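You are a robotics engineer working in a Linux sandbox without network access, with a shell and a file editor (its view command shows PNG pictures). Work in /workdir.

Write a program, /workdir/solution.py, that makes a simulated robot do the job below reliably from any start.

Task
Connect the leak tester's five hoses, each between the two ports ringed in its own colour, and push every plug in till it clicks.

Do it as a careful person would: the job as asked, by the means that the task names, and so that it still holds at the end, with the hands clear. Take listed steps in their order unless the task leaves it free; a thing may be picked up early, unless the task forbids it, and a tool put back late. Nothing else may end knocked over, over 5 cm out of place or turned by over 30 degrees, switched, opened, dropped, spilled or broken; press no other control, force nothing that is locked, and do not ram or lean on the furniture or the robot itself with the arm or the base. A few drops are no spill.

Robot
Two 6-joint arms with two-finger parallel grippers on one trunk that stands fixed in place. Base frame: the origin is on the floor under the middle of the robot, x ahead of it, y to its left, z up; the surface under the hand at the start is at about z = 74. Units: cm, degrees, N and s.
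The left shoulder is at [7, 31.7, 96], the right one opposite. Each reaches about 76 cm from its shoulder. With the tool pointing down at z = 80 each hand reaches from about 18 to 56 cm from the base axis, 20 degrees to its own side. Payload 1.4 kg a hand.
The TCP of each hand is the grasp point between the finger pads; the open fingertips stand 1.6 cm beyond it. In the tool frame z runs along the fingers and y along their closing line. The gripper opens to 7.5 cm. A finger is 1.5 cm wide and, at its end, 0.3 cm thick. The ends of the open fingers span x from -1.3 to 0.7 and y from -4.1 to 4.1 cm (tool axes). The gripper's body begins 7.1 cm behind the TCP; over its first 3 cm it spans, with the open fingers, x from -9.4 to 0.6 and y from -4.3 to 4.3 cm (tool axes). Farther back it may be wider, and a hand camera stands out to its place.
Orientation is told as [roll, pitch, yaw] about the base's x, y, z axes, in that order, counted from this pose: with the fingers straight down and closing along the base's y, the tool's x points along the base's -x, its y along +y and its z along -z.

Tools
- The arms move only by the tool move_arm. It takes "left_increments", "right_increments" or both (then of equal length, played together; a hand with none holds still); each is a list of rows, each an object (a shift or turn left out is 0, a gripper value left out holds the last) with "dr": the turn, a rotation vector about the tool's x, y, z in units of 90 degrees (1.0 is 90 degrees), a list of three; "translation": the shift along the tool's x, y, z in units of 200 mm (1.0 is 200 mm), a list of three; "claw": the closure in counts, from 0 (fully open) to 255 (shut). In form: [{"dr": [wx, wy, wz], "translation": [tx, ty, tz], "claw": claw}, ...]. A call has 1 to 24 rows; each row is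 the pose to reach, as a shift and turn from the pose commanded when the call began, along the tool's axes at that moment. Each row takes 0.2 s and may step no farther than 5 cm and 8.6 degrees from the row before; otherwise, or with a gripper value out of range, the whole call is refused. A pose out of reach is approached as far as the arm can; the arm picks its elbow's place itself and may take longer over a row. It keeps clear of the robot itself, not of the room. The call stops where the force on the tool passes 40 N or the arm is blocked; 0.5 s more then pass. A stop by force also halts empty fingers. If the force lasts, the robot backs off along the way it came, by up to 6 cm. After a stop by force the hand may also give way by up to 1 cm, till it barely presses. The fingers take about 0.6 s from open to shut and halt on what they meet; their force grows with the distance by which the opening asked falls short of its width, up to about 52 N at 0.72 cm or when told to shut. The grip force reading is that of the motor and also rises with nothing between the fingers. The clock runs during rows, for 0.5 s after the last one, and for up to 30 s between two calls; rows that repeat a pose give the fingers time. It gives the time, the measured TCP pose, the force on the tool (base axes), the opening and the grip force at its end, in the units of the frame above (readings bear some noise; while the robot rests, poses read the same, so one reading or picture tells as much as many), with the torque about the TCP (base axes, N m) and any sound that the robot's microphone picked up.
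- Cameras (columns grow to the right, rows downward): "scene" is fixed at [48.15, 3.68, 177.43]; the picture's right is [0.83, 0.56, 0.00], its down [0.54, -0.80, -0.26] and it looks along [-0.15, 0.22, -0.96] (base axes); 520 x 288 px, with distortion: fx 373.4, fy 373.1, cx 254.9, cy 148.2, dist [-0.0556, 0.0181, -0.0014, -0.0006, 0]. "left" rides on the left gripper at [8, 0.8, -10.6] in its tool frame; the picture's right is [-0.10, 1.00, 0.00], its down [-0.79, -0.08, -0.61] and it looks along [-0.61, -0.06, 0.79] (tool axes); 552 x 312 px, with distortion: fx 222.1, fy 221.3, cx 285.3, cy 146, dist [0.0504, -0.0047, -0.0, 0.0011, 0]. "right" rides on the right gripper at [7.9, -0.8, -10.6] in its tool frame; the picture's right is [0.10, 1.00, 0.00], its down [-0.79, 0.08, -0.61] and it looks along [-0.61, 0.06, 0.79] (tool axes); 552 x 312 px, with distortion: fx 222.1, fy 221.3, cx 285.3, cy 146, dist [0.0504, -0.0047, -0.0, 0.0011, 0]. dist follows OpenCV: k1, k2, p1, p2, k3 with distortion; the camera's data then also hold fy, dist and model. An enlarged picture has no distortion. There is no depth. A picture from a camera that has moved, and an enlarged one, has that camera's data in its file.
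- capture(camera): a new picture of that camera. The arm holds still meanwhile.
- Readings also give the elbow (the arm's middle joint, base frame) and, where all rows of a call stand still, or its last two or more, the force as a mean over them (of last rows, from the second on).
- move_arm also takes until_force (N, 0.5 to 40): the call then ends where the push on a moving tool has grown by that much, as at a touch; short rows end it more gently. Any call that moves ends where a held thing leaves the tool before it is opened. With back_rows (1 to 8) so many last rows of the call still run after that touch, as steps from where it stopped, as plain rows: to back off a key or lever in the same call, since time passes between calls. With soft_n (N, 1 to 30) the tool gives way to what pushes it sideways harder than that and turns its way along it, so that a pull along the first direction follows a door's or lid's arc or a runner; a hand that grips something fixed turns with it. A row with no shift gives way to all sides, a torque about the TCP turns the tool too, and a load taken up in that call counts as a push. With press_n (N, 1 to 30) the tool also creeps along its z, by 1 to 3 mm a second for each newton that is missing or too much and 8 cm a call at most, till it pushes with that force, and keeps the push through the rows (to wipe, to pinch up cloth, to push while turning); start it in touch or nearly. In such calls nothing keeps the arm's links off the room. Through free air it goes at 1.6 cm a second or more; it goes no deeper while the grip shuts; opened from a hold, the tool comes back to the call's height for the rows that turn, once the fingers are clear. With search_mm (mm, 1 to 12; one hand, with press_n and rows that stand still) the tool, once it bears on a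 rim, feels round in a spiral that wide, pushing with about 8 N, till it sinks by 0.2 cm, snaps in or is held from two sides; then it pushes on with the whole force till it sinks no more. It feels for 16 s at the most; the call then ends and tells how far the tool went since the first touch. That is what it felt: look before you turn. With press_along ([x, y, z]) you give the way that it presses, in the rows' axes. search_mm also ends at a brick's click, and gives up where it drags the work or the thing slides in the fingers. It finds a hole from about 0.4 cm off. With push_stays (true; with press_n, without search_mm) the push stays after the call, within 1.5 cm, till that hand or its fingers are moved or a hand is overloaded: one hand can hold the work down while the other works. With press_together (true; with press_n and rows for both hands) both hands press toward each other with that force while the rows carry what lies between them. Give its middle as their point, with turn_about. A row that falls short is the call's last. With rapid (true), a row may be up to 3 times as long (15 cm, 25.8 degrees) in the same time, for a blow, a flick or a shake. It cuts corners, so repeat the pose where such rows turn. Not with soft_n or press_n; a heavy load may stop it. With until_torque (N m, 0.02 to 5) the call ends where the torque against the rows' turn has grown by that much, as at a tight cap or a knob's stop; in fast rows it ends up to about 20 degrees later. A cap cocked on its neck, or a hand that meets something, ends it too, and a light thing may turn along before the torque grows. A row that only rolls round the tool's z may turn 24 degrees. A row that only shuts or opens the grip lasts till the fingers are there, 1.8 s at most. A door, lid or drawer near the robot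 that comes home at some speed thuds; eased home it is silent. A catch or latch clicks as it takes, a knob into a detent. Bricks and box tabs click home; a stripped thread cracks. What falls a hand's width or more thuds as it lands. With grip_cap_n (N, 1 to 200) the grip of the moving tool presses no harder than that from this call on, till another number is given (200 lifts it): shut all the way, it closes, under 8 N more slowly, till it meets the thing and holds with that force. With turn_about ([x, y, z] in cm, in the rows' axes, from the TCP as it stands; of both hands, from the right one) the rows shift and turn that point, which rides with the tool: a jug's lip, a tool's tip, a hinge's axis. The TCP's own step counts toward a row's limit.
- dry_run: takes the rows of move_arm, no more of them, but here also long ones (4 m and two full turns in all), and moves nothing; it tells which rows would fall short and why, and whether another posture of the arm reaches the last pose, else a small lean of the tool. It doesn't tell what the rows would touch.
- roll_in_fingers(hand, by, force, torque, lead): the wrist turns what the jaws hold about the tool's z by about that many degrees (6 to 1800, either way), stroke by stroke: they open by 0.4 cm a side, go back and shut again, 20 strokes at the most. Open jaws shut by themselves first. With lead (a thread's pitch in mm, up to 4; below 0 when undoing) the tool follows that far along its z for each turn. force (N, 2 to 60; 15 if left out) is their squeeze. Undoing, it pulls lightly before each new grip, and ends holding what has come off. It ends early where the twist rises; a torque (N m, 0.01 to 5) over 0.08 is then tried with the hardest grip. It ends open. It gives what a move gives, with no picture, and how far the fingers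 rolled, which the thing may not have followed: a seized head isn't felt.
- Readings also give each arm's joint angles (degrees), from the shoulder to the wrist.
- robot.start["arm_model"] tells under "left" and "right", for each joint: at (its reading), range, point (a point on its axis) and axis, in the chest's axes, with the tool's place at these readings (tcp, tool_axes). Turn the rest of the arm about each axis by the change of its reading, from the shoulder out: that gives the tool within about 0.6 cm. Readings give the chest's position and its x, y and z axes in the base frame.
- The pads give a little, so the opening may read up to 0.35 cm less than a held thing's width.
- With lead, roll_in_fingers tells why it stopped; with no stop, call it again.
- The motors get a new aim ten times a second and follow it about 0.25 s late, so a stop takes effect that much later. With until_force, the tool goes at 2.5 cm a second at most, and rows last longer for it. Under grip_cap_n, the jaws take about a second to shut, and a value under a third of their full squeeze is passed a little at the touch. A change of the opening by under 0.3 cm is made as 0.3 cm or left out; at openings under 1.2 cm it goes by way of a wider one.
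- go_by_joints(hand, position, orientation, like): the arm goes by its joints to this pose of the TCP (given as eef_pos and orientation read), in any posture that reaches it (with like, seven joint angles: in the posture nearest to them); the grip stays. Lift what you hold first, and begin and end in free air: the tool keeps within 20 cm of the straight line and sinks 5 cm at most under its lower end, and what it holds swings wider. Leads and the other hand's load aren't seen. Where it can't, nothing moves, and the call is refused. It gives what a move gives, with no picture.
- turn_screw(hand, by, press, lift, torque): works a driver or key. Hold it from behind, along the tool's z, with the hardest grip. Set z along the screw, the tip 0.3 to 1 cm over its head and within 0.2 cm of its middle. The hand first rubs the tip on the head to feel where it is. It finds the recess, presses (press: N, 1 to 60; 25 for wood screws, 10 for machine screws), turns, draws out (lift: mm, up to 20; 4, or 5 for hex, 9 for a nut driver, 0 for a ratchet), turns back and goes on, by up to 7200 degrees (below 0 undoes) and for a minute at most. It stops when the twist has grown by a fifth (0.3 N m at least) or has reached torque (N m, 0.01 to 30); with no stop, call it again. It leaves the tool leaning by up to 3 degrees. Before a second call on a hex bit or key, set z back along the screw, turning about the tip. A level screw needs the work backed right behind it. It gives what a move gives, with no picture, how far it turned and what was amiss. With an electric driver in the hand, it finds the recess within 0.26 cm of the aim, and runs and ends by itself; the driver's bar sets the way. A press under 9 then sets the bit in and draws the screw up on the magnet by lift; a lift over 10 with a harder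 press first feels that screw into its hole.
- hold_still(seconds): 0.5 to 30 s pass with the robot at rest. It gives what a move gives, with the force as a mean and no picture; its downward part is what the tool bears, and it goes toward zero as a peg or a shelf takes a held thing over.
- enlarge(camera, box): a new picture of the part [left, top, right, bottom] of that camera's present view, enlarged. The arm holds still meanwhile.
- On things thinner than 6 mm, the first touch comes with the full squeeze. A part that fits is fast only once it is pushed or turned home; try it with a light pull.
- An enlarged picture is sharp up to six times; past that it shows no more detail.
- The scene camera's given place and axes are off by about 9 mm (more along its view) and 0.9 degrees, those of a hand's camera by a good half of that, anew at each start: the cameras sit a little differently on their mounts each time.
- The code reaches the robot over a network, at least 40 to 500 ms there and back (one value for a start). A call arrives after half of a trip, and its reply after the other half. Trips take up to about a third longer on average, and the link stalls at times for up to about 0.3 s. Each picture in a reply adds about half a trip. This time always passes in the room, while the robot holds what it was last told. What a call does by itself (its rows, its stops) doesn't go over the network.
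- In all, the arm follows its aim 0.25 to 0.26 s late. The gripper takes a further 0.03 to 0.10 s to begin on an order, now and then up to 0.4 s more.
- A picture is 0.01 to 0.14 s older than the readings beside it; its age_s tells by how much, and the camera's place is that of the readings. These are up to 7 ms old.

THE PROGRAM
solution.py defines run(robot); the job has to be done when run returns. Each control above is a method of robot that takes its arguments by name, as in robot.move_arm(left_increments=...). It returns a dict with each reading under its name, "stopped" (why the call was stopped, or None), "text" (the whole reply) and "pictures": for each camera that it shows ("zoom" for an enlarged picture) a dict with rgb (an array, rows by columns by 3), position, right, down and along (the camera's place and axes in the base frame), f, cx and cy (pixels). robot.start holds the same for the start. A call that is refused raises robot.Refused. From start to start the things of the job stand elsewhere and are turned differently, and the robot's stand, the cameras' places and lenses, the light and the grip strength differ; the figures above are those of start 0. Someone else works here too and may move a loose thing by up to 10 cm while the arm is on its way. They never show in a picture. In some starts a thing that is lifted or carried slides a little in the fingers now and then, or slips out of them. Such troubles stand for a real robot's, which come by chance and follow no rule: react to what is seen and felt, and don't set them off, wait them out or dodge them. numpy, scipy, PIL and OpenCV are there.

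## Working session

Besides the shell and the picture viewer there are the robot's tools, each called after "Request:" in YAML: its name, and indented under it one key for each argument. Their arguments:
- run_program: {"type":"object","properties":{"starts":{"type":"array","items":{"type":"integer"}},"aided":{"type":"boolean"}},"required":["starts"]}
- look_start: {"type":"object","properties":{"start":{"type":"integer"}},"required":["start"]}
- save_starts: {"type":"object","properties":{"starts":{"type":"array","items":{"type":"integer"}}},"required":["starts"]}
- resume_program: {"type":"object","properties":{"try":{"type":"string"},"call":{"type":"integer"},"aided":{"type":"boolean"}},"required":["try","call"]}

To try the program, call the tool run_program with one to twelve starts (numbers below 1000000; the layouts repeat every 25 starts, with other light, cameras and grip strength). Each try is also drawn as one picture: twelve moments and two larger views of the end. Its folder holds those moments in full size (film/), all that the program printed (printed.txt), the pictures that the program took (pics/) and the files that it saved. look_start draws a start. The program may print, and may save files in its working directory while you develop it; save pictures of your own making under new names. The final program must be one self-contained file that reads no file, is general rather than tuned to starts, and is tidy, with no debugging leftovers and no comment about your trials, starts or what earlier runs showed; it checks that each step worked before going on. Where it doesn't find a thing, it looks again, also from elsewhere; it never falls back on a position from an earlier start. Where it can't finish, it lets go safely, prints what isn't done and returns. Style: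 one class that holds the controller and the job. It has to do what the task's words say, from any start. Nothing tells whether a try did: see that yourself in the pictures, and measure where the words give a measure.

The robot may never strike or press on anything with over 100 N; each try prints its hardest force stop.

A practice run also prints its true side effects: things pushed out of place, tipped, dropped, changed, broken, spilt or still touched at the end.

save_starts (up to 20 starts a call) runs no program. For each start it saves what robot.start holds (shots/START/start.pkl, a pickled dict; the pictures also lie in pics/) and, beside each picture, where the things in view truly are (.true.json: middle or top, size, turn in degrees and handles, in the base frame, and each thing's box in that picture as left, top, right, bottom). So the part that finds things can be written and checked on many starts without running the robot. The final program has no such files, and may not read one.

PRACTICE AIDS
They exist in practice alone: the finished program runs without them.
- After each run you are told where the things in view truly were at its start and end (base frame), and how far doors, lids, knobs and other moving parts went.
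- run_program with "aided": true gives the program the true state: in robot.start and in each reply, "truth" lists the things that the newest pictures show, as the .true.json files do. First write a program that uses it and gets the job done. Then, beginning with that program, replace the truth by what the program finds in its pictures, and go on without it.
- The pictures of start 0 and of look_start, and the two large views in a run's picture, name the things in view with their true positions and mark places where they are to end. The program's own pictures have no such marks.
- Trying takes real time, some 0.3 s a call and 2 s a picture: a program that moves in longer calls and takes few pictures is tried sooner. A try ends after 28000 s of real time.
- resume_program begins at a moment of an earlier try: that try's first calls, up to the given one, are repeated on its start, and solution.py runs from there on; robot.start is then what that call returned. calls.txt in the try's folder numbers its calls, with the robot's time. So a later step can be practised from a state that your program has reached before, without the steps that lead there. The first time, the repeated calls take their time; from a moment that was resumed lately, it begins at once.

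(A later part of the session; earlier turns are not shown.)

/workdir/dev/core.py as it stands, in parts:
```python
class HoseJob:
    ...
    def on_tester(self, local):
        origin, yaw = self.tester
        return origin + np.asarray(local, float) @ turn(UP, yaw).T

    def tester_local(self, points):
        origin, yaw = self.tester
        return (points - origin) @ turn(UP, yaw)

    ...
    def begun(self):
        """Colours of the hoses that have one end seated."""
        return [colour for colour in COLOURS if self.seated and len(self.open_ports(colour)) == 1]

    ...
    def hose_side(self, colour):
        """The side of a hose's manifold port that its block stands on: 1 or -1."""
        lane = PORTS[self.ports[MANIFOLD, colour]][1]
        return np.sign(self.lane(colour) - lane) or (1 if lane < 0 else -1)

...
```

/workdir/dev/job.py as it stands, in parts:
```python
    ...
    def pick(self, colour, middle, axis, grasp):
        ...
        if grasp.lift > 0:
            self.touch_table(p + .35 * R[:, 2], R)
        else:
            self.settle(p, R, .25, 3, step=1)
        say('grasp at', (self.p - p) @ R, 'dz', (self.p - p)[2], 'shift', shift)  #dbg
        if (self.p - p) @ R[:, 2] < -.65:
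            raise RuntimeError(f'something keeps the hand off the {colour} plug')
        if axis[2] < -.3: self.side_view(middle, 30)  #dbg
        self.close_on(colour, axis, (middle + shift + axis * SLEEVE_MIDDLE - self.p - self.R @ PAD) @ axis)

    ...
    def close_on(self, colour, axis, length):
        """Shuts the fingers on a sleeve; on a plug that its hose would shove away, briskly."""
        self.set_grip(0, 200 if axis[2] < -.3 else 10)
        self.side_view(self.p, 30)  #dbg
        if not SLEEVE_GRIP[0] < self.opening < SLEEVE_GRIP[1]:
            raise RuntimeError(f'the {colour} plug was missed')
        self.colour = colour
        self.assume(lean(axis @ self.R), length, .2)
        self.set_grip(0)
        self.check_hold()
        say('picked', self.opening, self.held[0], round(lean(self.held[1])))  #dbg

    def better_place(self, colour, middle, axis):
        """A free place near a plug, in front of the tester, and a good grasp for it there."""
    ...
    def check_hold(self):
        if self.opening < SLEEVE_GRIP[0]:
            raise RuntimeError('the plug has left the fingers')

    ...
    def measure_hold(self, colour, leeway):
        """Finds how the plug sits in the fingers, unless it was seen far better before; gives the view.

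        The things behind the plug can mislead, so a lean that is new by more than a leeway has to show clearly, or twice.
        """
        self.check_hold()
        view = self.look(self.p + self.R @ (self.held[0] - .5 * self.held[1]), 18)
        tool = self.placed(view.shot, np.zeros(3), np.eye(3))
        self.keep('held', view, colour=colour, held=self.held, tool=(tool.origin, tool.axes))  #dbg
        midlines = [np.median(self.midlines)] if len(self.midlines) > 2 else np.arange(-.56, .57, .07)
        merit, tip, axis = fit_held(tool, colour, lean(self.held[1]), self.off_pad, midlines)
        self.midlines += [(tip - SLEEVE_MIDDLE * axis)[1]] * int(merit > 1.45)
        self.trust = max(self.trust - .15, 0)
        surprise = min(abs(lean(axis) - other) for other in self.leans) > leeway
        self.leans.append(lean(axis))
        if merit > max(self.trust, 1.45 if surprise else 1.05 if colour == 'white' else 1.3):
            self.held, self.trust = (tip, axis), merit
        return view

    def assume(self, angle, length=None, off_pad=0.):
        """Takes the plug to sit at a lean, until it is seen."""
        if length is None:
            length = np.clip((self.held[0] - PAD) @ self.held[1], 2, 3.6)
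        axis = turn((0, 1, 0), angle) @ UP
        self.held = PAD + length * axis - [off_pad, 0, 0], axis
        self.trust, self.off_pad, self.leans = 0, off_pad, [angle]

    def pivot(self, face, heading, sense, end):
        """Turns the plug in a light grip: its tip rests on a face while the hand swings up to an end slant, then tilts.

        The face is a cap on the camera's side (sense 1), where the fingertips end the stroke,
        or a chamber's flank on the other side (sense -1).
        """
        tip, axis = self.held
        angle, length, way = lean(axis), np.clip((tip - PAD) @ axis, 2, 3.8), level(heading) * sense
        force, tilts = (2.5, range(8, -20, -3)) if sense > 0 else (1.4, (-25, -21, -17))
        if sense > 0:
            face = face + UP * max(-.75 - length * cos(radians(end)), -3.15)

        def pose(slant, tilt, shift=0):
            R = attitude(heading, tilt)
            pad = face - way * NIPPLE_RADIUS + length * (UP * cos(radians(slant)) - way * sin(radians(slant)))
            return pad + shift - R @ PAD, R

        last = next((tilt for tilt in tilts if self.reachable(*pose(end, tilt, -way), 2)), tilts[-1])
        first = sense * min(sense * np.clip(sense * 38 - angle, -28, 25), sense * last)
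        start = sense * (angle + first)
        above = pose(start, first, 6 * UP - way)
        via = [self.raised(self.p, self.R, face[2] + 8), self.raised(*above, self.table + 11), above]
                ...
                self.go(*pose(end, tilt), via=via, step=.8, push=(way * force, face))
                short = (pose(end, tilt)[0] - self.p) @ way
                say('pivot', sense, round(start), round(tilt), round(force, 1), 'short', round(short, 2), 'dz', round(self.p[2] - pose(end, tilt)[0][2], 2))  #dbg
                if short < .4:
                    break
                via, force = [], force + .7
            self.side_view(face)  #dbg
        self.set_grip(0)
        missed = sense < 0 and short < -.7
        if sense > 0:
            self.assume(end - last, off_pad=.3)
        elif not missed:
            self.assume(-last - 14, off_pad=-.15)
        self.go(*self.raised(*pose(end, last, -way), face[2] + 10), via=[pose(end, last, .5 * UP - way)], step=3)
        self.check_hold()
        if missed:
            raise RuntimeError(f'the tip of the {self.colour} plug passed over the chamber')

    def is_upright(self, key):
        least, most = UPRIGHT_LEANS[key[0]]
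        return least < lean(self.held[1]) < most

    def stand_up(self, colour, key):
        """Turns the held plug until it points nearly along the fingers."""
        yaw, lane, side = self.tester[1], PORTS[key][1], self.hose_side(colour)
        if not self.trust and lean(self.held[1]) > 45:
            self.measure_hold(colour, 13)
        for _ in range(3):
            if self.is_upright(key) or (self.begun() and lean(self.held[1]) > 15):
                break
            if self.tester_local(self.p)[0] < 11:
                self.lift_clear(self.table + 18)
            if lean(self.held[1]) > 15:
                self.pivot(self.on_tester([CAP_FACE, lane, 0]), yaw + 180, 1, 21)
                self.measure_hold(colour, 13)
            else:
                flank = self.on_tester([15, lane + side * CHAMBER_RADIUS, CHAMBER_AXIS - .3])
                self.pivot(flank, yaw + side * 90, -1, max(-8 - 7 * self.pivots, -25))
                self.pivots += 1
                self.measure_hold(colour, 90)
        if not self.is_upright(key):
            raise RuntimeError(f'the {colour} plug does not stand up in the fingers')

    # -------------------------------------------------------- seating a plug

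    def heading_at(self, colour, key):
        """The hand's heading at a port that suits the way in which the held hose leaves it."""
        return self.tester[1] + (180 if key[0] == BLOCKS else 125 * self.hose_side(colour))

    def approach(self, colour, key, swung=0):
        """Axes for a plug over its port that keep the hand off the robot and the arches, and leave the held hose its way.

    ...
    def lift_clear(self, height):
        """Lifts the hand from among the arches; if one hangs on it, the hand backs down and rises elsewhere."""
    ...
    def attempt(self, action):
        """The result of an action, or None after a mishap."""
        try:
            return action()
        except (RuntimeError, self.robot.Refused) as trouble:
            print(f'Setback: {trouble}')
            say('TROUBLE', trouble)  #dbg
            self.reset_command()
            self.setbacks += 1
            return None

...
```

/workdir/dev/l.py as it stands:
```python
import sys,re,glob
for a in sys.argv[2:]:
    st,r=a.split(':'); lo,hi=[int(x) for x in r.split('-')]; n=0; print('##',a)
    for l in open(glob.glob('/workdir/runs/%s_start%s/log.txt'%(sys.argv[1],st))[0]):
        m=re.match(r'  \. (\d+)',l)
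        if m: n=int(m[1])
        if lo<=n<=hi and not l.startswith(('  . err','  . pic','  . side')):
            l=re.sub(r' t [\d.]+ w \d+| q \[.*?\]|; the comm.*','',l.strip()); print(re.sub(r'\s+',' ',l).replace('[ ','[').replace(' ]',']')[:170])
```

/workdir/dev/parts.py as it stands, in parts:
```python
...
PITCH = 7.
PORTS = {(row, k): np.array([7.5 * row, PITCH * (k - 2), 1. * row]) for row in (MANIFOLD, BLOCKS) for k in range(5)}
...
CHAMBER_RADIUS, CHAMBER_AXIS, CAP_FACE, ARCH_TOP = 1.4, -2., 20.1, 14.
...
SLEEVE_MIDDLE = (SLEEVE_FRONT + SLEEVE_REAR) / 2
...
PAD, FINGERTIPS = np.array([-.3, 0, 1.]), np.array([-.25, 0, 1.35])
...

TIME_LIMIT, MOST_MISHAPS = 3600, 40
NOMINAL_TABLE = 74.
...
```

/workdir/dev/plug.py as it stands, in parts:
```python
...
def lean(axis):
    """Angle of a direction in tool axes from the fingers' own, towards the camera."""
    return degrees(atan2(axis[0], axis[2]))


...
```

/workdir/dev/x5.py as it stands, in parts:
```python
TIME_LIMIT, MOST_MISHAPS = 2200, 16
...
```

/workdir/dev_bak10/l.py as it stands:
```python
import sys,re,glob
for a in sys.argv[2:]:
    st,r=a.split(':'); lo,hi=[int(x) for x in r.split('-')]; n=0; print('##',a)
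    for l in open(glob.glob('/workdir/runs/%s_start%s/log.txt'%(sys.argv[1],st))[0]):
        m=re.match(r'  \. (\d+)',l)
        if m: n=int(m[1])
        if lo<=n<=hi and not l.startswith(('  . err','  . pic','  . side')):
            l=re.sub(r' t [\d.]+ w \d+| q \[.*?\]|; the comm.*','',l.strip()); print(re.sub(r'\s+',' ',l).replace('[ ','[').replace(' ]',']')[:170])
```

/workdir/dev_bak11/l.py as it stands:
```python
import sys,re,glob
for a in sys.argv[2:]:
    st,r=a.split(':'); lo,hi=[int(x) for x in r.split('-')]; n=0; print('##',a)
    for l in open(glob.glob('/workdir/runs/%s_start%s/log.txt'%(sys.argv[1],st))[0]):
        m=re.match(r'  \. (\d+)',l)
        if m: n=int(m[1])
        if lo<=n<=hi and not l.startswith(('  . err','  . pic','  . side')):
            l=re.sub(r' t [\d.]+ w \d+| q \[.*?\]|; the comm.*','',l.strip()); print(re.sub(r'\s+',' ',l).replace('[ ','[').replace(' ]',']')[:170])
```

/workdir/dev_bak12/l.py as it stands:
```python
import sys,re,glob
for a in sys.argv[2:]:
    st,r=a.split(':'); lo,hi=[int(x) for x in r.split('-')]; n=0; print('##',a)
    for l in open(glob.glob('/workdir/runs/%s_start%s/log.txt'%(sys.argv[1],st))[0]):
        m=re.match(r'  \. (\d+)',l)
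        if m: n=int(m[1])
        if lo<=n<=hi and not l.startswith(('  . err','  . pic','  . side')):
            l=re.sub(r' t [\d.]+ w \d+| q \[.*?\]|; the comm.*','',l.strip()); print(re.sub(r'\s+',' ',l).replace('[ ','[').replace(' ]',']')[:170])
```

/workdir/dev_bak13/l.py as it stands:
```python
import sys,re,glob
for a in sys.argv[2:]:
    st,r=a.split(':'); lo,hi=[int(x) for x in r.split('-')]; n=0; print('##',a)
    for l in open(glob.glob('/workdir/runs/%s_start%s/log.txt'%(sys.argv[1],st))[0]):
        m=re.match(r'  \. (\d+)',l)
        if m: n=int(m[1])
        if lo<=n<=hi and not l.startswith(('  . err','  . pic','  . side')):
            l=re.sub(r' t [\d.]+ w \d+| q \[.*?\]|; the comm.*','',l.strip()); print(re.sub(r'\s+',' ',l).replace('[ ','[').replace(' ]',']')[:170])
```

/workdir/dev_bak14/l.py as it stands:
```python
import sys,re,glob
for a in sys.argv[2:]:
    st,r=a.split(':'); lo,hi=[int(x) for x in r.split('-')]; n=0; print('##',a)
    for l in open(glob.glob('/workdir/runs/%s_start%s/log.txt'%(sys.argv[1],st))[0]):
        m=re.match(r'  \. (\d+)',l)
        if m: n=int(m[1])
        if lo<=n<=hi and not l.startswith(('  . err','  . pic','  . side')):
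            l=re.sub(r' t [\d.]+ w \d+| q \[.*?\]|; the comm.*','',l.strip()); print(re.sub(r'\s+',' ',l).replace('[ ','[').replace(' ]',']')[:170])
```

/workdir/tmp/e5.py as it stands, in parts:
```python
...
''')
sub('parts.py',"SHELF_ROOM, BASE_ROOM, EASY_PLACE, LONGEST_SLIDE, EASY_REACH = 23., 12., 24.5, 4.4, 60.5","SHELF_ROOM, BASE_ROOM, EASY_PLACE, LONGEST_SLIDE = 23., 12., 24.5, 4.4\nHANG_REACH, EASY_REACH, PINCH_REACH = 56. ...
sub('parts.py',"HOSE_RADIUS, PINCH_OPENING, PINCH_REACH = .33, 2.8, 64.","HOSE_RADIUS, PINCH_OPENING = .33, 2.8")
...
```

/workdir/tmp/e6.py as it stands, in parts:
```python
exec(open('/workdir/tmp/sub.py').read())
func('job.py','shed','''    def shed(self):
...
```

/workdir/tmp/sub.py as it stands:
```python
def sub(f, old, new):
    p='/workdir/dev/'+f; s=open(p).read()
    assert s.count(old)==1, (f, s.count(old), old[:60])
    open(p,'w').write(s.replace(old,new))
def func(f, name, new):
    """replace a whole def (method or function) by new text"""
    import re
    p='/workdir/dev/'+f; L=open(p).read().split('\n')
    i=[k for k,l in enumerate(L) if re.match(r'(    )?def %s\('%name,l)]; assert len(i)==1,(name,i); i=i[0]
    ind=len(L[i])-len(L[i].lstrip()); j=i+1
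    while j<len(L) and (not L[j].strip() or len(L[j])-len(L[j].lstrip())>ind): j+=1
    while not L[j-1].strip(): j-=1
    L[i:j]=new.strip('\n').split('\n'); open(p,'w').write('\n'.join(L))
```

View /workdir/tmp/a.png

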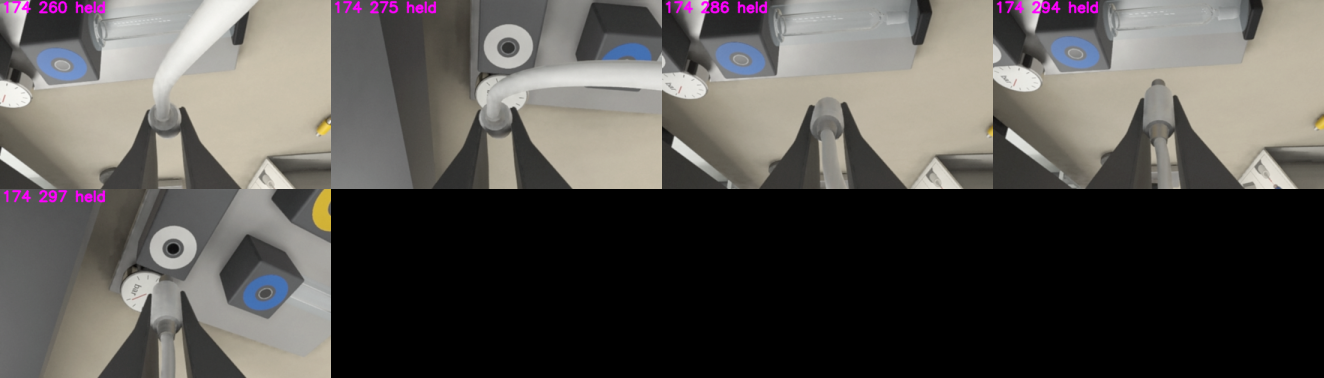

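```bash
cd /workdir; python3 dev/l.py 042 174:244-297 | sed 's/left joints allow.*of: //' | cut -c1-170; cat > tmp/t52.py <<'E'
import glob,re,numpy as np,sys,pickle
S=[]
for d in sorted(glob.glob('/workdir/runs/03[6-9]_start*')+glob.glob('/workdir/runs/04*_start*')):
    try: L=[l for l in open(d+'/log.txt') if l.startswith(('pivot -1','held','picked','TROUBLE'))]
    except: continue
    for i,l in enumerate(L[:-1]):
        if l.startswith('picked') and L[i+1].startswith('pivot -1'):
            j=i+1
            while j<len(L) and L[j].startswith('pivot'): j+=1
            sh=[float(x.split()[6]) for x in L[i+1:j]]
            m=re.match(r'held (\w+) score ([-\d.]+) share ([-\d.]+) tip \[(.*?)\] lean \[\s*([-\d.]+)',L[j]) if j<len(L) else None
            S.append((sh[0],sh[-1],d[-12:],l.split()[1],l.split()[-1],(round(float(m[2])+float(m[3]),2),m[5]) if m else L[j].strip() if j<len(L) else ''))
A=np.array([s[:2] for s in S]); print(len(S),np.percentile(A,[1,5,25,50,75,95],axis=0).round(2).T)
for s in sorted(S,key=lambda s:s[1])[:14]: print(s)
E
python3 tmp/t52.py
```

```text
## 174:244-297
. 245 pad [28.63 -5.9 8.55] lag [-0.1 -0.1 0.5] F [-1.4, 0.4, -0.9] op 2.68 [100.0, -140.0]
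measured white [32.61 3.71 -3.53] [0.96 -0.09 -0.27]
. 247 pad [31.07 4.02 0.44] lag [0.3 0.1 0.8] F [-0.4, 0.8, 0.2] op 2.68 [100.0, -140.0]
hover 1.0 [0.3 -0.15 0.] cost 1.2594568436013205 lift 0
. 249 pad [32.29 3.97 -1.98] lag [-0.2 0.3 0.4] F [0.1, -0.2, -0.1] op 2.68 [100.0, -140.0]
. 250 pad [32.68 3.91 -3.41] lag [-0.2 0.2 0.4] F [-1.3, 0.4, 1.5] op 2.68 [100.0, -140.0]
grasp at [0.06 0.05 -0.1] dz 0.07563934084402035 shift [0.31 0.14 -0.]
. 251 pad [32.95 3.93 -3.37] lag [0. 0.2 0.4] F [-0.3, 0.8, 1.4] op 1.3 [100.0, -140.0]
. 252 pad [32.96 3.92 -3.36] lag [0.1 0.2 0.4] F [-1.7, -0.2, 0.3] op 1.24 [100.0, -140.0]
picked 1.24 [-2.77 0. 2.66] -54
. 253 pad [32.89 3.86 3.96] lag [-0.3 0. -1.1] F [0.2, -0.7, -1.2] op 1.24 [100.0, -140.0]
. 254 pad [14.83 -9.64 -0.14] lag [0.2 -0.2 0.2] F [0.2, -0.7, 1.2] op 1.24 [40.0, -200.0]
. 255 pad [14.74 -9.58 -0.27] lag [0.1 -0.1 0.] F [0.1, -0.4, -0.5] op 1.32 [40.0, -200.0]
. 256 pad [15.19 -12.62 0.7] lag [0. 0.9 0.5] F [-1.9, 3.1, 2.2] op 1.32 [50.0, -190.0]
pivot -1 38 16 1.4 short 0.02 dz 0.06
. 257 pad [14.94 -13.29 0.74] lag [-0.1 -0. -0.2] F [-0.2, -0.2, -1.1] op 1.32 [30.0, -220.0]
pivot -1 38 -25 1.4 short -0.64 dz 0.08
. 258 pad [14.94 -13.28 0.74] lag [-0.1 -0. -0.2] F [-0.1, -0.3, -0.2] op 1.24 [30.0, -220.0]
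. 259 pad [15.06 -11.78 7.71] lag [-0.2 -0.2 -0.5] F [-0.4, 0.8, -0.9] op 1.24 [20.0, -220.0]
held white score 0.56 share 0.42 tip [-0.91 0.12 3.66] lean [-18.62 -2.63]
approach 30 -25 3 2.0
. 274 pad [0.07 -14.29 7.36] lag [0.1 -0.2 0.2] F [0.1, 0.0, -0.3] op 1.24 [60.0, -190.0]
held white score 0.59 share 0.52 tip [-0.73 0.16 3.51] lean [-17.55 -2.94]
ring [0.46 -0.35 -0.06] h 100
. 276 pad [0.17 -14.35 13.39] lag [-0. 0. -0.3] F [-0.7, -0.6, -0.7] op 1.24 [60.0, -190.0]
. 277 pad [14.93 -9.97 -0.47] lag [0.3 -0. 0.2] F [-0.1, -0.5, 1.1] op 1.24 [20.0, -220.0]
. 278 pad [14.87 -9.99 -0.49] lag [0.3 -0. 0.2] F [0.8, 0.5, 0.9] op 1.32 [20.0, -220.0]
. 279 pad [14.72 -11.55 -0.3] lag [-0.1 2.1 -0.1] F [0.8, 6.0, 1.9] op 1.32 [30.0, -210.0]
pivot -1 38 -20 1.4 short 1.29 dz -0.42
. 280 pad [14.83 -11.72 -0.01] lag [-0.8 2.4 -0.6] F [-0.8, 5.7, 0.5] op 1.32 [30.0, -210.0]
pivot -1 38 -20 2.1 short 1.11 dz -0.13
. 281 pad [14.84 -11.85 0.07] lag [-0.7 2.6 -0.5] F [1.1, 5.7, 1.5] op 1.34 [30.0, -210.0]
pivot -1 38 -20 2.8 short 0.99 dz -0.05
. 282 pad [14.86 -12.05 0.17] lag [-0.7 2.7 -0.4] F [-0.1, 5.4, 3.0] op 1.34 [30.0, -210.0]
pivot -1 38 -20 3.5 short 0.8 dz 0.04
. 283 pad [14.81 -12.73 0.34] lag [-0. 2. 0.3] F [-0.6, 4.9, 4.2] op 1.36 [30.0, -210.0]
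pivot -1 38 -25 4.2 short 0.14 dz 0.2
. 284 pad [14.81 -12.74 0.33] lag [-0. 2. 0.3] F [-0.3, 5.4, 4.4] op 1.26 [30.0, -210.0]
. 285 pad [14.21 -12.06 7.18] lag [-1. -0.2 -1.] F [0.0, -0.4, -3.1] op 1.26 [20.0, -220.0]
held white score 0.63 share 0.72 tip [-0.22 -0.02 2.92] lean [-14.65 0.18]
. 287 pad [14.96 -10.41 -0.85] lag [0.4 -0.1 0.3] F [0.2, -0.3, 0.7] op 1.26 [20.0, -220.0]
. 288 pad [14.9 -10.44 -0.88] lag [0.3 -0.1 0.2] F [1.1, 0.1, -0.1] op 1.34 [20.0, -220.0]
. 289 pad [14.63 -12.43 -0.94] lag [-0.1 1.3 -0.2] F [0.7, 2.1, -0.4] op 1.36 [30.0, -210.0]
pivot -1 38 -23 1.4 short 0.52 dz -0.48
. 290 pad [14.73 -12.79 -0.66] lag [-0.8 1.4 -0.8] F [0.3, 1.2, -0.4] op 1.36 [30.0, -210.0]
pivot -1 38 -23 2.1 short 0.16 dz -0.2
. 291 pad [14.75 -12.84 -0.56] lag [-0.8 1.1 -0.7] F [-1.4, 0.3, -1.4] op 1.36 [30.0, -210.0]
pivot -1 38 -25 2.1 short 0.12 dz -0.11
. 292 pad [14.74 -12.86 -0.54] lag [-0.9 1. -0.6] F [-0.2, 2.5, -1.4] op 1.26 [30.0, -210.0]
. 293 pad [14.1 -12.02 7.19] lag [-1.2 -0.1 -1.] F [-0.2, -0.5, -3.6] op 1.26 [20.0, -220.0]
held white score 0.79 share 0.73 tip [0.51 -0.03 3.12] lean [4.4 0.2]
. 296 pad [0.16 -14.58 6.57] lag [0. -0.2 0.2] F [0.5, -0.7, 0.2] op 1.26 [90.0, -30.0] heard: pop
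held white score 0.69 share 0.57 tip [0.36 -0.04 3.78] lean [12.15 0.1]
ring [0.49 -0.36 -0.1] h 120
TROUBLE a plug has been pulled out
253 [[-0.47 -0.22  0.02  0.19  0.39  0.7 ]
 [-0.93 -0.25  0.1   0.22  0.31  0.38]]
(-1.82, -1.67, '/037_start64', '1.26', '-31', (1.24, '-19.59'))
(0.57, -1.31, '/037_start61', '1.25', '-55', (1.27, '-10.13'))
(0.46, -1.09, '042_start158', '1.24', '-54', 'TROUBLE the tip of the green plug passed over the chamber')
(0.33, -0.79, '/037_start63', '1.25', '-60', (1.21, '-19.27'))
(0.95, -0.69, '/038_start86', '1.25', '-54', (1.44, '39.01'))
(0.02, -0.64, '042_start174', '1.24', '-54', (0.98, '-18.62'))
(-0.77, -0.63, '040_start146', '1.25', '-53', (1.09, '-11.78'))
(-0.38, -0.61, '/037_start59', '1.26', '-58', (1.44, '23.98'))
(0.95, -0.48, '/037_start64', '1.26', '-43', (1.84, '23.98'))
(0.67, -0.45, '042_start161', '1.23', '-45', (1.94, '8.05'))
(0.74, -0.35, '040_start139', '1.25', '-40', (1.8, '15.74'))
(0.79, -0.31, '042_start170', '1.24', '-38', (1.58, '12.88'))
(0.57, -0.29, '042_start160', '1.25', '-51', (0.88, '-10.84'))
(0.61, -0.23, '042_start161', '1.25', '-31', (1.52, '55.09'))
```

```bash
cd /workdir; cat > tmp/t53.py <<'E'
import glob,re,numpy as np
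S=[];PAD=np.array([-.3,0,1])
for d in sorted(glob.glob('/workdir/runs/03[6-9]_start*')+glob.glob('/workdir/runs/04*_start*')):
    try: L=[l for l in open(d+'/log.txt') if l.startswith(('pivot -1','held','picked','TROUBLE'))]
    except: continue
    for i,l in enumerate(L[:-1]):
        if l.startswith('picked') and L[i+1].startswith('pivot -1'):
            j=i+1
            while j<len(L) and L[j].startswith('pivot'): j+=1
            sh=[float(x.split()[6]) for x in L[i+1:j]]
            a=np.array(re.search(r'\[(.*?)\]',l)[1].split(),float); an=np.radians(float(l.split()[-1]))
            la=(a-PAD)@[np.sin(an),0,np.cos(an)]
            m=re.match(r'held (\w+) score ([-\d.]+) share ([-\d.]+) tip \[(.*?)\] lean \[\s*([-\d.]+)',L[j]) if j<len(L) else None
            lm=np.nan
            if m and float(m[2])+float(m[3])>1.5:
                t=np.array(m[4].split(),float); an=np.radians(float(m[5])); lm=(t-PAD)@[np.sin(an),0,np.cos(an)]
            S.append((la,lm,sh[-1]))
A=np.array(S); g=A[~np.isnan(A[:,1])]
print(np.percentile(g[:,0],[2,10,50,90,98]).round(2),np.percentile(g[:,1],[2,10,50,90,98]).round(2),np.percentile(g[:,1]-g[:,0],[2,10,50,90,98]).round(2),np.corrcoef(g[:,0],g[:,1])[0,1])
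print(A[A[:,2]<-.45].round(2))
E
python3 tmp/t53.py
```

```text
[2.35 2.41 2.54 2.63 2.68] [2.04 2.71 3.09 3.53 3.75] [-0.38  0.18  0.54  0.97  1.22] 0.26046595933464434
[[ 4.67   nan -0.61]
 [ 2.86   nan -1.31]
 [ 2.87   nan -0.79]
 [ 2.5   3.02 -0.48]
 [ 2.56   nan -1.67]
 [ 2.67   nan -0.69]
 [ 2.92   nan -0.63]
 [ 2.73   nan -1.09]
 [ 2.97   nan -0.64]]
```

```bash
cd /workdir; for s in 152 157 168 161 150 163 172 159 160 158 170 174; do echo -n "$s "; grep -E "^  \. [0-9]+ t" runs/042_start$s/log.txt | tail -1 | cut -c1-34 | tr '\n' ' '; stat -c '%y' runs/042_start$s/log.txt; done; cat dev/tidy.py
```

```text
152   . 590 t 916.0 w 2059 pad [-3.15  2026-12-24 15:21:48.902323072 +0000
157   . 483 t 848.6 w 1860 pad [-1.94  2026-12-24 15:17:56.203835264 +0000
168   . 869 t 1728.9 w 4406 pad [ -8.9 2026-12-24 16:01:23.644223969 +0000
161   . 639 t 994.3 w 2352 pad [ -5.64 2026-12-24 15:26:39.925027808 +0000
150   . 583 t 850.7 w 1911 pad [-0.1   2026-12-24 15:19:50.259151822 +0000
163   . 508 t 828.4 w 1865 pad [-2.    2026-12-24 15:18:04.519835614 +0000
172   . 505 t 875.1 w 1926 pad [-0.74  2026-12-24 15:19:04.439838142 +0000
159   . 536 t 946.1 w 2146 pad [-2.04  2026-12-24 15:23:17.670179494 +0000
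160   . 1376 t 1885.8 w 4452 pad [-0.5 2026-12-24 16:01:43.874958039 +0000
158   . 1171 t 1841.0 w 4928 pad [ -7. 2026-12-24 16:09:07.531220837 +0000
170   . 1355 t 2229.9 w 4901 pad [ -2. 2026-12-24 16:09:36.422656191 +0000
174   . 1340 t 1987.2 w 4468 pad [ 0.4 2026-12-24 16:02:25.048473569 +0000
"""Builds the final file from the parts: python3 dev/tidy.py [out]"""
import re, sys, ast
out = sys.argv[1] if len(sys.argv) > 1 else '/workdir/solution.py'
text = ''.join(open(f'/workdir/dev/{n}.py').read() for n in ('geo', 'parts', 'see', 'plug', 'core', 'job'))
lines = [l for l in text.split('\n') if not l.rstrip().endswith('#dbg')]
text = '\n'.join(lines).rstrip() + '\n\n\ndef run(robot):\n    HoseJob(robot).work()\n'
text = re.sub(r'\n{4,}', '\n\n\n', text)
ast.parse(text)
for word in ('say(', 'dbg', 'side_view', 'self.keep', 'self.trace', 'truth', 'open(', 'pickle'):
    for k, l in enumerate(text.split('\n')):
        if word in l: print('LEFT', word, k + 1, l)
open(out, 'w').write(text)
print(len(text.split('\n')), 'lines, longest', max(map(len, text.split('\n'))))
```

```bash
cd /workdir; cat > tmp/e1.py <<'E'
exec(open('/workdir/tmp/sub.py').read())
sub('job.py','''        or a chamber's flank on the other side (sense -1).
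''','''        or a chamber's flank on the other side (sense -1). Gives how far the hand went beyond its aim.
''')
sub('job.py','''        missed = sense < 0 and short < -.7
        if sense > 0:
            self.assume(end - last, off_pad=.3)
        elif not missed:
            self.assume(-last - 14, off_pad=-.15)
''','''        if sense > 0:
            self.assume(end - last, off_pad=.3)
        else:
            self.assume(-last - 14, off_pad=-.15)
''')
sub('job.py','''        self.check_hold()
        if missed:
            raise RuntimeError(f'the tip of the {self.colour} plug passed over the chamber')
''','''        self.check_hold()
        return -short
''')
func('job.py','stand_up','''
    def stand_up(self, colour, key):
        """Turns the held plug until it points nearly along the fingers.

        A flank is used at most one lane from the hose's block: from there the hose pulls aside, clear of the camera.
        """
        yaw, side = self.tester[1], self.hose_side(colour)
        if not self.trust and lean(self.held[1]) > 45:
            self.measure_hold(colour, 13)
        for _ in range(3):
            if self.is_upright(key) or (self.begun() and lean(self.held[1]) > 15):
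                break
            if self.tester_local(self.p)[0] < 11:
                self.lift_clear(self.table + 18)
            if lean(self.held[1]) > 15:
                self.pivot(self.on_tester([CAP_FACE, PORTS[key][1], 0]), yaw + 180, 1, 21)
                self.measure_hold(colour, 13)
                continue
            before, lane = self.held, np.clip(PORTS[key][1], self.lane(colour) - PITCH, self.lane(colour) + PITCH)
            flank = self.on_tester([15, lane + side * CHAMBER_RADIUS, CHAMBER_AXIS - .3])
            beyond = self.pivot(flank, yaw + side * 90, -1, max(-8 - 7 * self.pivots, -25))
            self.pivots += 1
            self.measure_hold(colour, 90)
            if beyond > .5 and not (self.trust and self.is_upright(key)):
                self.held = before
                raise RuntimeError(f'the tip of the {colour} plug passed over the chamber')
        if not self.is_upright(key):
            raise RuntimeError(f'the {colour} plug does not stand up in the fingers')
''')
sub('job.py','''        self.close_on(colour, axis, (middle + shift + axis * SLEEVE_MIDDLE - self.p - self.R @ PAD) @ axis)''',
'''        self.close_on(colour, axis, min((middle + shift + axis * SLEEVE_MIDDLE - self.p - self.R @ PAD) @ axis, SLEEVE_MIDDLE))''')
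sub('job.py',"1.05 if colour == 'white' else 1.3","1.15 if colour == 'white' else 1.3")
sub('parts.py','TIME_LIMIT, MOST_MISHAPS = 3600, 40','TIME_LIMIT, MOST_MISHAPS = 2700, 25')
E
python3 tmp/e1.py; python3 dev/tidy.py; cat dev/lint.py; python3 dev/lint.py; cat dev/geo.py dev/see.py; cat dev/x5.py
```

```text
2014 lines, longest 162
import ast,builtins,symtable
src=open('/workdir/solution.py').read(); t=ast.parse(src)
cls=[n for n in t.body if isinstance(n,ast.ClassDef) and n.name=='HoseJob'][0]
defs={n.name for n in cls.body if isinstance(n,ast.FunctionDef)}
st={n.attr for n in ast.walk(cls) if isinstance(n,ast.Attribute) and isinstance(n.ctx,ast.Store)}
used={n.attr for n in ast.walk(cls) if isinstance(n,ast.Attribute) and isinstance(n.value,ast.Name) and n.value.id=='self'}
print('undefined attrs',used-defs-st,'unused methods',defs-used)
g=symtable.symtable(src,'s','exec'); top={s.get_name() for s in g.get_symbols() if s.is_assigned() or s.is_imported() or s.is_namespace()}
loads={n.id for n in ast.walk(t) if isinstance(n,ast.Name) and isinstance(n.ctx,ast.Load)}
print('unused globals',top-loads)
def walk(tb):
    for s in tb.get_symbols():
        if s.is_global() and s.get_name() not in top and not hasattr(builtins,s.get_name()): print('undefined',s.get_name(),tb.get_name())
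    for c in tb.get_children(): walk(c)
walk(g)
undefined attrs set() unused methods {'__init__', 'work'}
unused globals {'run'}
"""Connects the five hoses of a leak tester, each between the two ports of its colour.

Lengths are in cm, angles in degrees, forces in N. A hand's attitude is told by
its heading (the way that its camera side faces), its tilt (fingers towards the
heading) and its roll (fingers to the side).
"""
import re
from itertools import combinations, product
from math import acos, asin, atan2, cos, degrees, radians, sin
from types import SimpleNamespace

import cv2
import numpy as np
from scipy import ndimage
from scipy.optimize import least_squares
from scipy.spatial.distance import cdist
from scipy.spatial.transform import Rotation

UP = np.array([0., 0., 1.])
TOOL_DOWN = np.diag([-1., 1., -1.])


# ---------------------------------------------------------------- geometry

def norm(v):
    return float(np.sqrt(np.dot(v, v)))


def unit(v):
    return np.asarray(v, float) / max(norm(v), 1e-9)


def cross(a, b):
    return np.array([a[1] * b[2] - a[2] * b[1], a[2] * b[0] - a[0] * b[2], a[0] * b[1] - a[1] * b[0]])


def wrap(angle):
    return (angle + 180) % 360 - 180


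def turn(axis, angle):
    """Rotation about a unit axis."""
    x, y, z = axis
    skew = np.array([[0, -z, y], [z, 0, -x], [-y, x, 0]])
    return np.eye(3) + sin(radians(angle)) * skew + (1 - cos(radians(angle))) * skew @ skew


def from_vector(v):
    return turn(unit(v), norm(v))


def to_vector(rotation):
    return Rotation.from_matrix(rotation).as_rotvec(degrees=True)


def orthonormal(columns):
    u, _, v = np.linalg.svd(np.array(columns, float).T)
    return u @ v


def swing(axis, a, b):
    """Signed angle about an axis from a to b."""
    return degrees(atan2(axis @ cross(a, b), a @ b - (a @ axis) * (b @ axis)))


def level(heading):
    return np.array([cos(radians(heading)), sin(radians(heading)), 0.])


def bearing(v):
    return degrees(atan2(v[1], v[0]))


def attitude(heading, tilt=0., roll=0.):
    """Tool axes; the roll is about the level line of the heading."""
    ahead = level(heading)
    upright = np.stack([ahead, cross(-UP, ahead), -UP], 1)
    return turn(ahead, roll) @ upright @ turn((0, 1, 0), tilt)


# -------------------------------------------------------------- kinematics

def make_arm(model, chest):
    """Geometry of one arm at the joint readings of its model."""
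    joints = [j for j, axis in enumerate(model['axis']) if any(axis)]
    at, limits, points, axes = (np.array(model[key], float)[joints] for key in ('at', 'range', 'point', 'axis'))
    axes /= np.linalg.norm(axes, axis=1)[:, None]
    points += chest
    upper, fore = points[2] - points[1], points[3] - points[2]
    bend = swing(axes[1], upper, fore)
    limits[2, 0] = at[2] - bend + 10
    return SimpleNamespace(at=at, limits=limits, points=points, axes=axes, upper=upper, fore=fore, bend=bend,
                           wrist=points[5] + axes[5] * ((points[4] - points[5]) @ axes[5]),
                           tcp=np.array(model['tcp']) + chest, tool=orthonormal(model['tool_axes']))


def forward(arm, q):
    """TCP, tool axes, joint axes and points on them at the joint angles q."""
    rotation, shift, axes, points = np.eye(3), np.zeros(3), [], []
    for axis, point, angle in zip(arm.axes, arm.points, q - arm.at):
        axes.append(rotation @ axis)
        points.append(rotation @ point + shift)
        rotation = rotation @ turn(axis, angle)
        shift = points[-1] - rotation @ point
    return rotation @ arm.tcp + shift, rotation @ arm.tool, np.array(axes), np.array(points)


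def inverse(arm, p, R):
    """Joint angles for a pose; out of reach, the elbow comes out straight."""
    axes, points, pitch_axis = arm.axes, arm.points, arm.axes[1]
    whole = R @ arm.tool.T
    wrist = p + whole @ (arm.wrist - arm.tcp)
    pan = swing(axes[0], arm.wrist - points[0], wrist - points[0])
    undo = turn(axes[0], -pan)
    wrist, whole = points[0] + undo @ (wrist - points[0]), undo @ whole
    last = whole @ axes[5]
    side = degrees(asin(np.clip(last @ pitch_axis, -1, 1)) - asin(axes[5] @ pitch_axis))
    side *= np.sign(pitch_axis @ cross(axes[4], axes[5]))
    pitch = swing(pitch_axis, turn(axes[4], side) @ axes[5], last)
    lead = turn(pitch_axis, pitch)
    spin = swing(axes[5], arm.tool[:, 0], (lead @ turn(axes[4], side)).T @ whole @ arm.tool[:, 0])
    span = wrist - lead @ (arm.wrist - points[3]) - points[1]
    a, b = norm(arm.upper), norm(arm.fore)
    elbow = degrees(acos(np.clip((span @ span - a * a - b * b) / (2 * a * b), -1, 1))) - arm.bend
    shoulder = swing(pitch_axis, arm.upper + turn(pitch_axis, elbow) @ arm.fore, span)
    return wrap(arm.at + [pan, shoulder, elbow, pitch - shoulder - elbow, side, spin])


def within_limits(arm, q):
    """The nearest joint angles that the arm allows; at full stretch the tool keeps its attitude."""
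    lowest, highest = (arm.limits + [.5, -.5]).T
    return np.clip(q + max(lowest[2] - q[2], 0) * np.array([0, -.5, 1, -.5, 0, 0]), lowest, highest)


def joint_margin(arm, q):
    return float(np.minimum(q - arm.limits[:, 0], arm.limits[:, 1] - q).min())


# ---------------------------------------------------------------- pictures

def project(view, points):
    local = (points - view.origin) @ view.axes
    return view.centre + view.f * local[..., :2] / np.maximum(local[..., 2:], .1)


def rays(view, pixels):
    local = (np.asarray(pixels, float) - view.centre) / view.f
    return np.concatenate([local, np.ones_like(local[..., :1])], -1) @ view.axes.T


def on_plane(view, pixels, height):
    way = rays(view, pixels)
    return view.origin + way * (height - view.origin[2]) / np.minimum(way[..., 2:], -.05)


def sample(image, pixels):
    flat = np.asarray(pixels, np.float32).reshape(-1, pixels.shape[-2], 2)
    values = cv2.remap(image, flat, None, cv2.INTER_LINEAR, borderMode=cv2.BORDER_REPLICATE)
    return values.reshape(pixels.shape[:-1] + image.shape[2:])


def in_frame(view, pixels, margin=2):
    return ((pixels > margin) & (pixels < np.array(view.rgb.shape[1::-1]) - 1 - margin)).all(-1)


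def tint(rgb, colour):
    """How strongly each pixel shows a colour; white is told by brightness."""
    r, g, b = np.moveaxis(rgb, -1, 0)
    if colour == 'white':
        return np.minimum(np.minimum(r, g), b) / 255
    excess = {'red': r - np.maximum(g, b), 'yellow': np.minimum(r, g) - b, 'green': g - np.maximum(r, b), 'blue': b - r}
    return excess[colour] / (r + g + b + 30)


def name_colour(rgb):
    hue, saturation, _ = cv2.cvtColor(np.float32([[rgb]]) / 255, cv2.COLOR_RGB2HSV)[0, 0]
    if saturation < .22:
        return 'white'
    return 'red' if hue < 22 or hue > 330 else 'yellow' if hue < 75 else 'green' if hue < 180 else 'blue'


def find_edges(image, pixels, normals, reach):
    """Offset along each normal to the sharpest step, and that step's slope per pixel.

    In a grey image only steps that fall along the normal count.
    """
    steps = np.arange(-np.ceil(reach) - 1, np.ceil(reach) + 1.1, .5)
    profiles = sample(image, pixels[:, None] + normals[:, None] * steps[:, None])
    slope = 2 * ndimage.gaussian_filter1d(profiles, 1.6, axis=1, order=1, mode='nearest')
    slope = np.linalg.norm(slope, axis=2) if slope.ndim == 3 else np.maximum(-slope, 0)
    best = 1 + np.argmax((slope * np.exp(-.5 * (steps / reach) ** 2))[:, 1:-1], 1)
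    before, peak, after = (slope[np.arange(len(best)), best + k] for k in (-1, 0, 1))
    shift = np.clip((after - before) / np.maximum(4 * peak - 2 * (before + after), 1e-6), -1, 1)
    return steps[best] + shift / 2, peak


def spot_rings(rgb):
    """Colour and ellipse of each ring that shows whole."""
    smooth = cv2.GaussianBlur(rgb, (0, 0), .7)
    levels = dict(red=(.13, .08), yellow=(.13, .09, .18), green=(.06, .035), blue=(.13, .08, .18), white=(.55, .45, .65, .35, .75))
    rings = []
    for colour in COLOURS:
        strength = tint(smooth, colour)
        for least in levels[colour]:
            contours, tree = cv2.findContours(np.uint8(strength > least), cv2.RETR_CCOMP, cv2.CHAIN_APPROX_NONE)
            for k, contour in enumerate(contours):
                if tree[0, k, 3] >= 0 or tree[0, k, 2] < 0 or len(contour) < 16:
                    continue
                area = cv2.contourArea(contour)
                middle, (a, b), angle = cv2.fitEllipse(contour)
                if area < 40 or min(a, b) < .3 * max(a, b) or abs(4 * area / (np.pi * a * b) - 1) > .06:
                    continue
                hole = max(cv2.contourArea(contours[j]) for j in np.flatnonzero(tree[0, :, 3] == k))
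                if not .08 < hole / area < .45 or any(norm(np.subtract(middle, other[0])) < 4 for _, other in rings):
                    continue
                inside = cv2.drawContours(np.zeros(strength.shape, np.uint8), [contour], 0, 1, -1) > 0
                if name_colour(np.median(smooth[inside & (strength > least)], 0)) == colour:
                    rings.append((colour, (middle, (a, b), angle)))
    return rings


def ring_middle(view, pixels):
    """Middle of the level ring whose rim shows at these pixels, and the share of them that fit."""
    way = rays(view, pixels)
    flat = way[:, :2] / -way[:, 2:]
    weight = np.ones(len(flat))
    for _ in range(8):
        fit = np.linalg.lstsq(np.c_[2 * flat, np.ones(len(flat))] * weight[:, None], (flat ** 2).sum(1) * weight, rcond=None)[0]
        radius = np.sqrt(max(fit[2] + fit[:2] @ fit[:2], 1e-9))
        miss = np.abs(np.linalg.norm(flat - fit[:2], axis=1) / radius - 1)
        weight = 1 / (1 + (miss / max(2 * np.median(miss), .005)) ** 2)
    return view.origin + RING_RADIUS / radius * np.r_[fit[:2], -1], np.mean(miss < .04)


def find_rings(view):
    """Colour and middle of each whole ring in a view."""
    found = []
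    around = np.linspace(0, 2 * np.pi, 40, endpoint=False)
    for colour, (middle, (a, b), angle) in spot_rings(view.rgb):
        spokes = np.c_[a / 2 * np.cos(around), b / 2 * np.sin(around)] @ turn(UP, angle)[:2, :2].T
        normals = spokes / np.linalg.norm(spokes, axis=1)[:, None]
        offsets, _ = find_edges(view.rgb, middle + spokes, normals, 2)
        rim = middle + spokes + normals * offsets[:, None]
        if rays(view, rim)[:, 2].max() < -.2:
            place, share = ring_middle(view, rim)
            if share > .6:
                found.append((colour, place))
    return found


def circle(middle, radius, count=40):
    return middle + radius * np.array([level(h) for h in np.linspace(0, 360, count, endpoint=False)])


def fit_tester(rings):
    """Origin, yaw and port colours of the tester, if the rings show enough of it."""
    if len(rings) < 6:
        return None
    places = np.array([place for _, place in rings])
    steps = [b - a for a, b in product(places, places) if abs(b[0] - a[0]) < 3.5 and 5 < b[1] - a[1] < 9]
    if len(steps) < 4:
        return None
    yaw = bearing(np.sum(steps, 0)) - 90
    local = places @ turn(UP, yaw)
    if np.ptp(local[:, 0]) < 5 or np.ptp(local[:, 1]) < 3.5 * PITCH:
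        return None
    keys = [(int(x > (local[:, 0].min() + local[:, 0].max()) / 2), round(4 * (y - local[:, 1].min()) / np.ptp(local[:, 1])))
            for x, y, _ in local]
    model = np.array([PORTS[key] for key in keys]) @ turn(UP, yaw).T
    origin = (places - model).mean(0)
    ports = {(key[0], colour): key for key, (colour, _) in zip(keys, rings)}
    if len(set(ports.values())) < len(rings) or np.abs(places - model - origin)[:, :2].max() > 2.5:
        return None
    return origin, yaw, ports


def fit_ring(view, colour, middle):
    """Middle of a ring near an expected place, from what shows of its rim; None if too little does."""
    scale = view.f / ((middle - view.origin) @ view.axes[:, 2])
    coarse, height = tint(view.rgb, colour), middle[2]
    for image, reach, least in ((coarse, .7, .01), (coarse, .3, .01), (view.rgb, .1, 3)):
        pixels = project(view, circle(middle, RING_RADIUS))
        normals = (np.roll(pixels, 1, 0) - np.roll(pixels, -1, 0))[:, ::-1] * [1, -1]
        normals *= np.sign(((pixels - pixels.mean(0)) * normals).sum()) / np.linalg.norm(normals, axis=1)[:, None]
        offsets, slopes = find_edges(image, pixels, normals, reach * scale)
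        rim = (pixels + normals * offsets[:, None])[(slopes > least) & in_frame(view, pixels)]
        if len(rim) < 16:
            return None

        def misses(x):
            return np.r_[np.linalg.norm(on_plane(view, rim, x[2]) - x, axis=1) - RING_RADIUS, (x[2] - height) * (.5 + 10 * (reach > .1))]

        fit = least_squares(misses, middle, loss='cauchy', f_scale=reach / 4)
        middle = fit.x
    return middle if np.sum(np.abs(fit.fun) < .06) > 20 and abs(middle[2] - height) < .6 else None
TIME_LIMIT, MOST_MISHAPS = 2200, 16
def run(robot):
    global SIDE
    j = begin(robot)
    SIDE = False
    try:
        j.work()
    except Exception: say(traceback.format_exc())
```

```bash
cd /workdir; grep -l Traceback runs/03[5-9]_*/log.txt runs/04*_start*/log.txt; cat > tmp/e1.py <<'E'
exec(open('/workdir/tmp/sub.py').read())
sub('job.py','''        except (RuntimeError, self.robot.Refused) as trouble:''','''        except (RuntimeError, ValueError, LookupError, cv2.error, self.robot.Refused) as trouble:''')
E
python3 tmp/e1.py; python3 dev/tidy.py; python3 dev/lint.py; grep -n "#" solution.py | cut -c1-140; awk 'length>150' solution.py | wc -l; rm -rf dev_bak14; cp -r dev dev_bak14; cp solution.py tmp/solution_v1.py
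```

```text
2014 lines, longest 162
undefined attrs set() unused methods {'work', '__init__'}
unused globals {'run'}
23:# ---------------------------------------------------------------- geometry
81:# -------------------------------------------------------------- kinematics
139:# ------------------------------------------------------ the things and the hand
144:# The tester's frame starts at the middle port of the manifold; x runs towards the blocks.
150:# Boxes: x from, x to, y from, y to, top.
159:# Places on a plug are told by their distance from its tip.
162:# Edges of a held plug: place, radius, angle round from the camera, and whether the edge is a rim.
205:# ---------------------------------------------------------------- pictures
692:    # ------------------------------------------------------------- the arm
835:    # ------------------------------------------------------------ the room
916:    # ---------------------------------------------------------- the camera
965:    # ---------------------------------------------------------- the tester
1192:    # -------------------------------------------------------- finding a plug
1335:    # --------------------------------------------------------- taking a plug
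1576:    # ------------------------------------------------------ standing a plug up
1682:    # -------------------------------------------------------- seating a plug
1872:    # ---------------------------------------------------------------- the job
6
```

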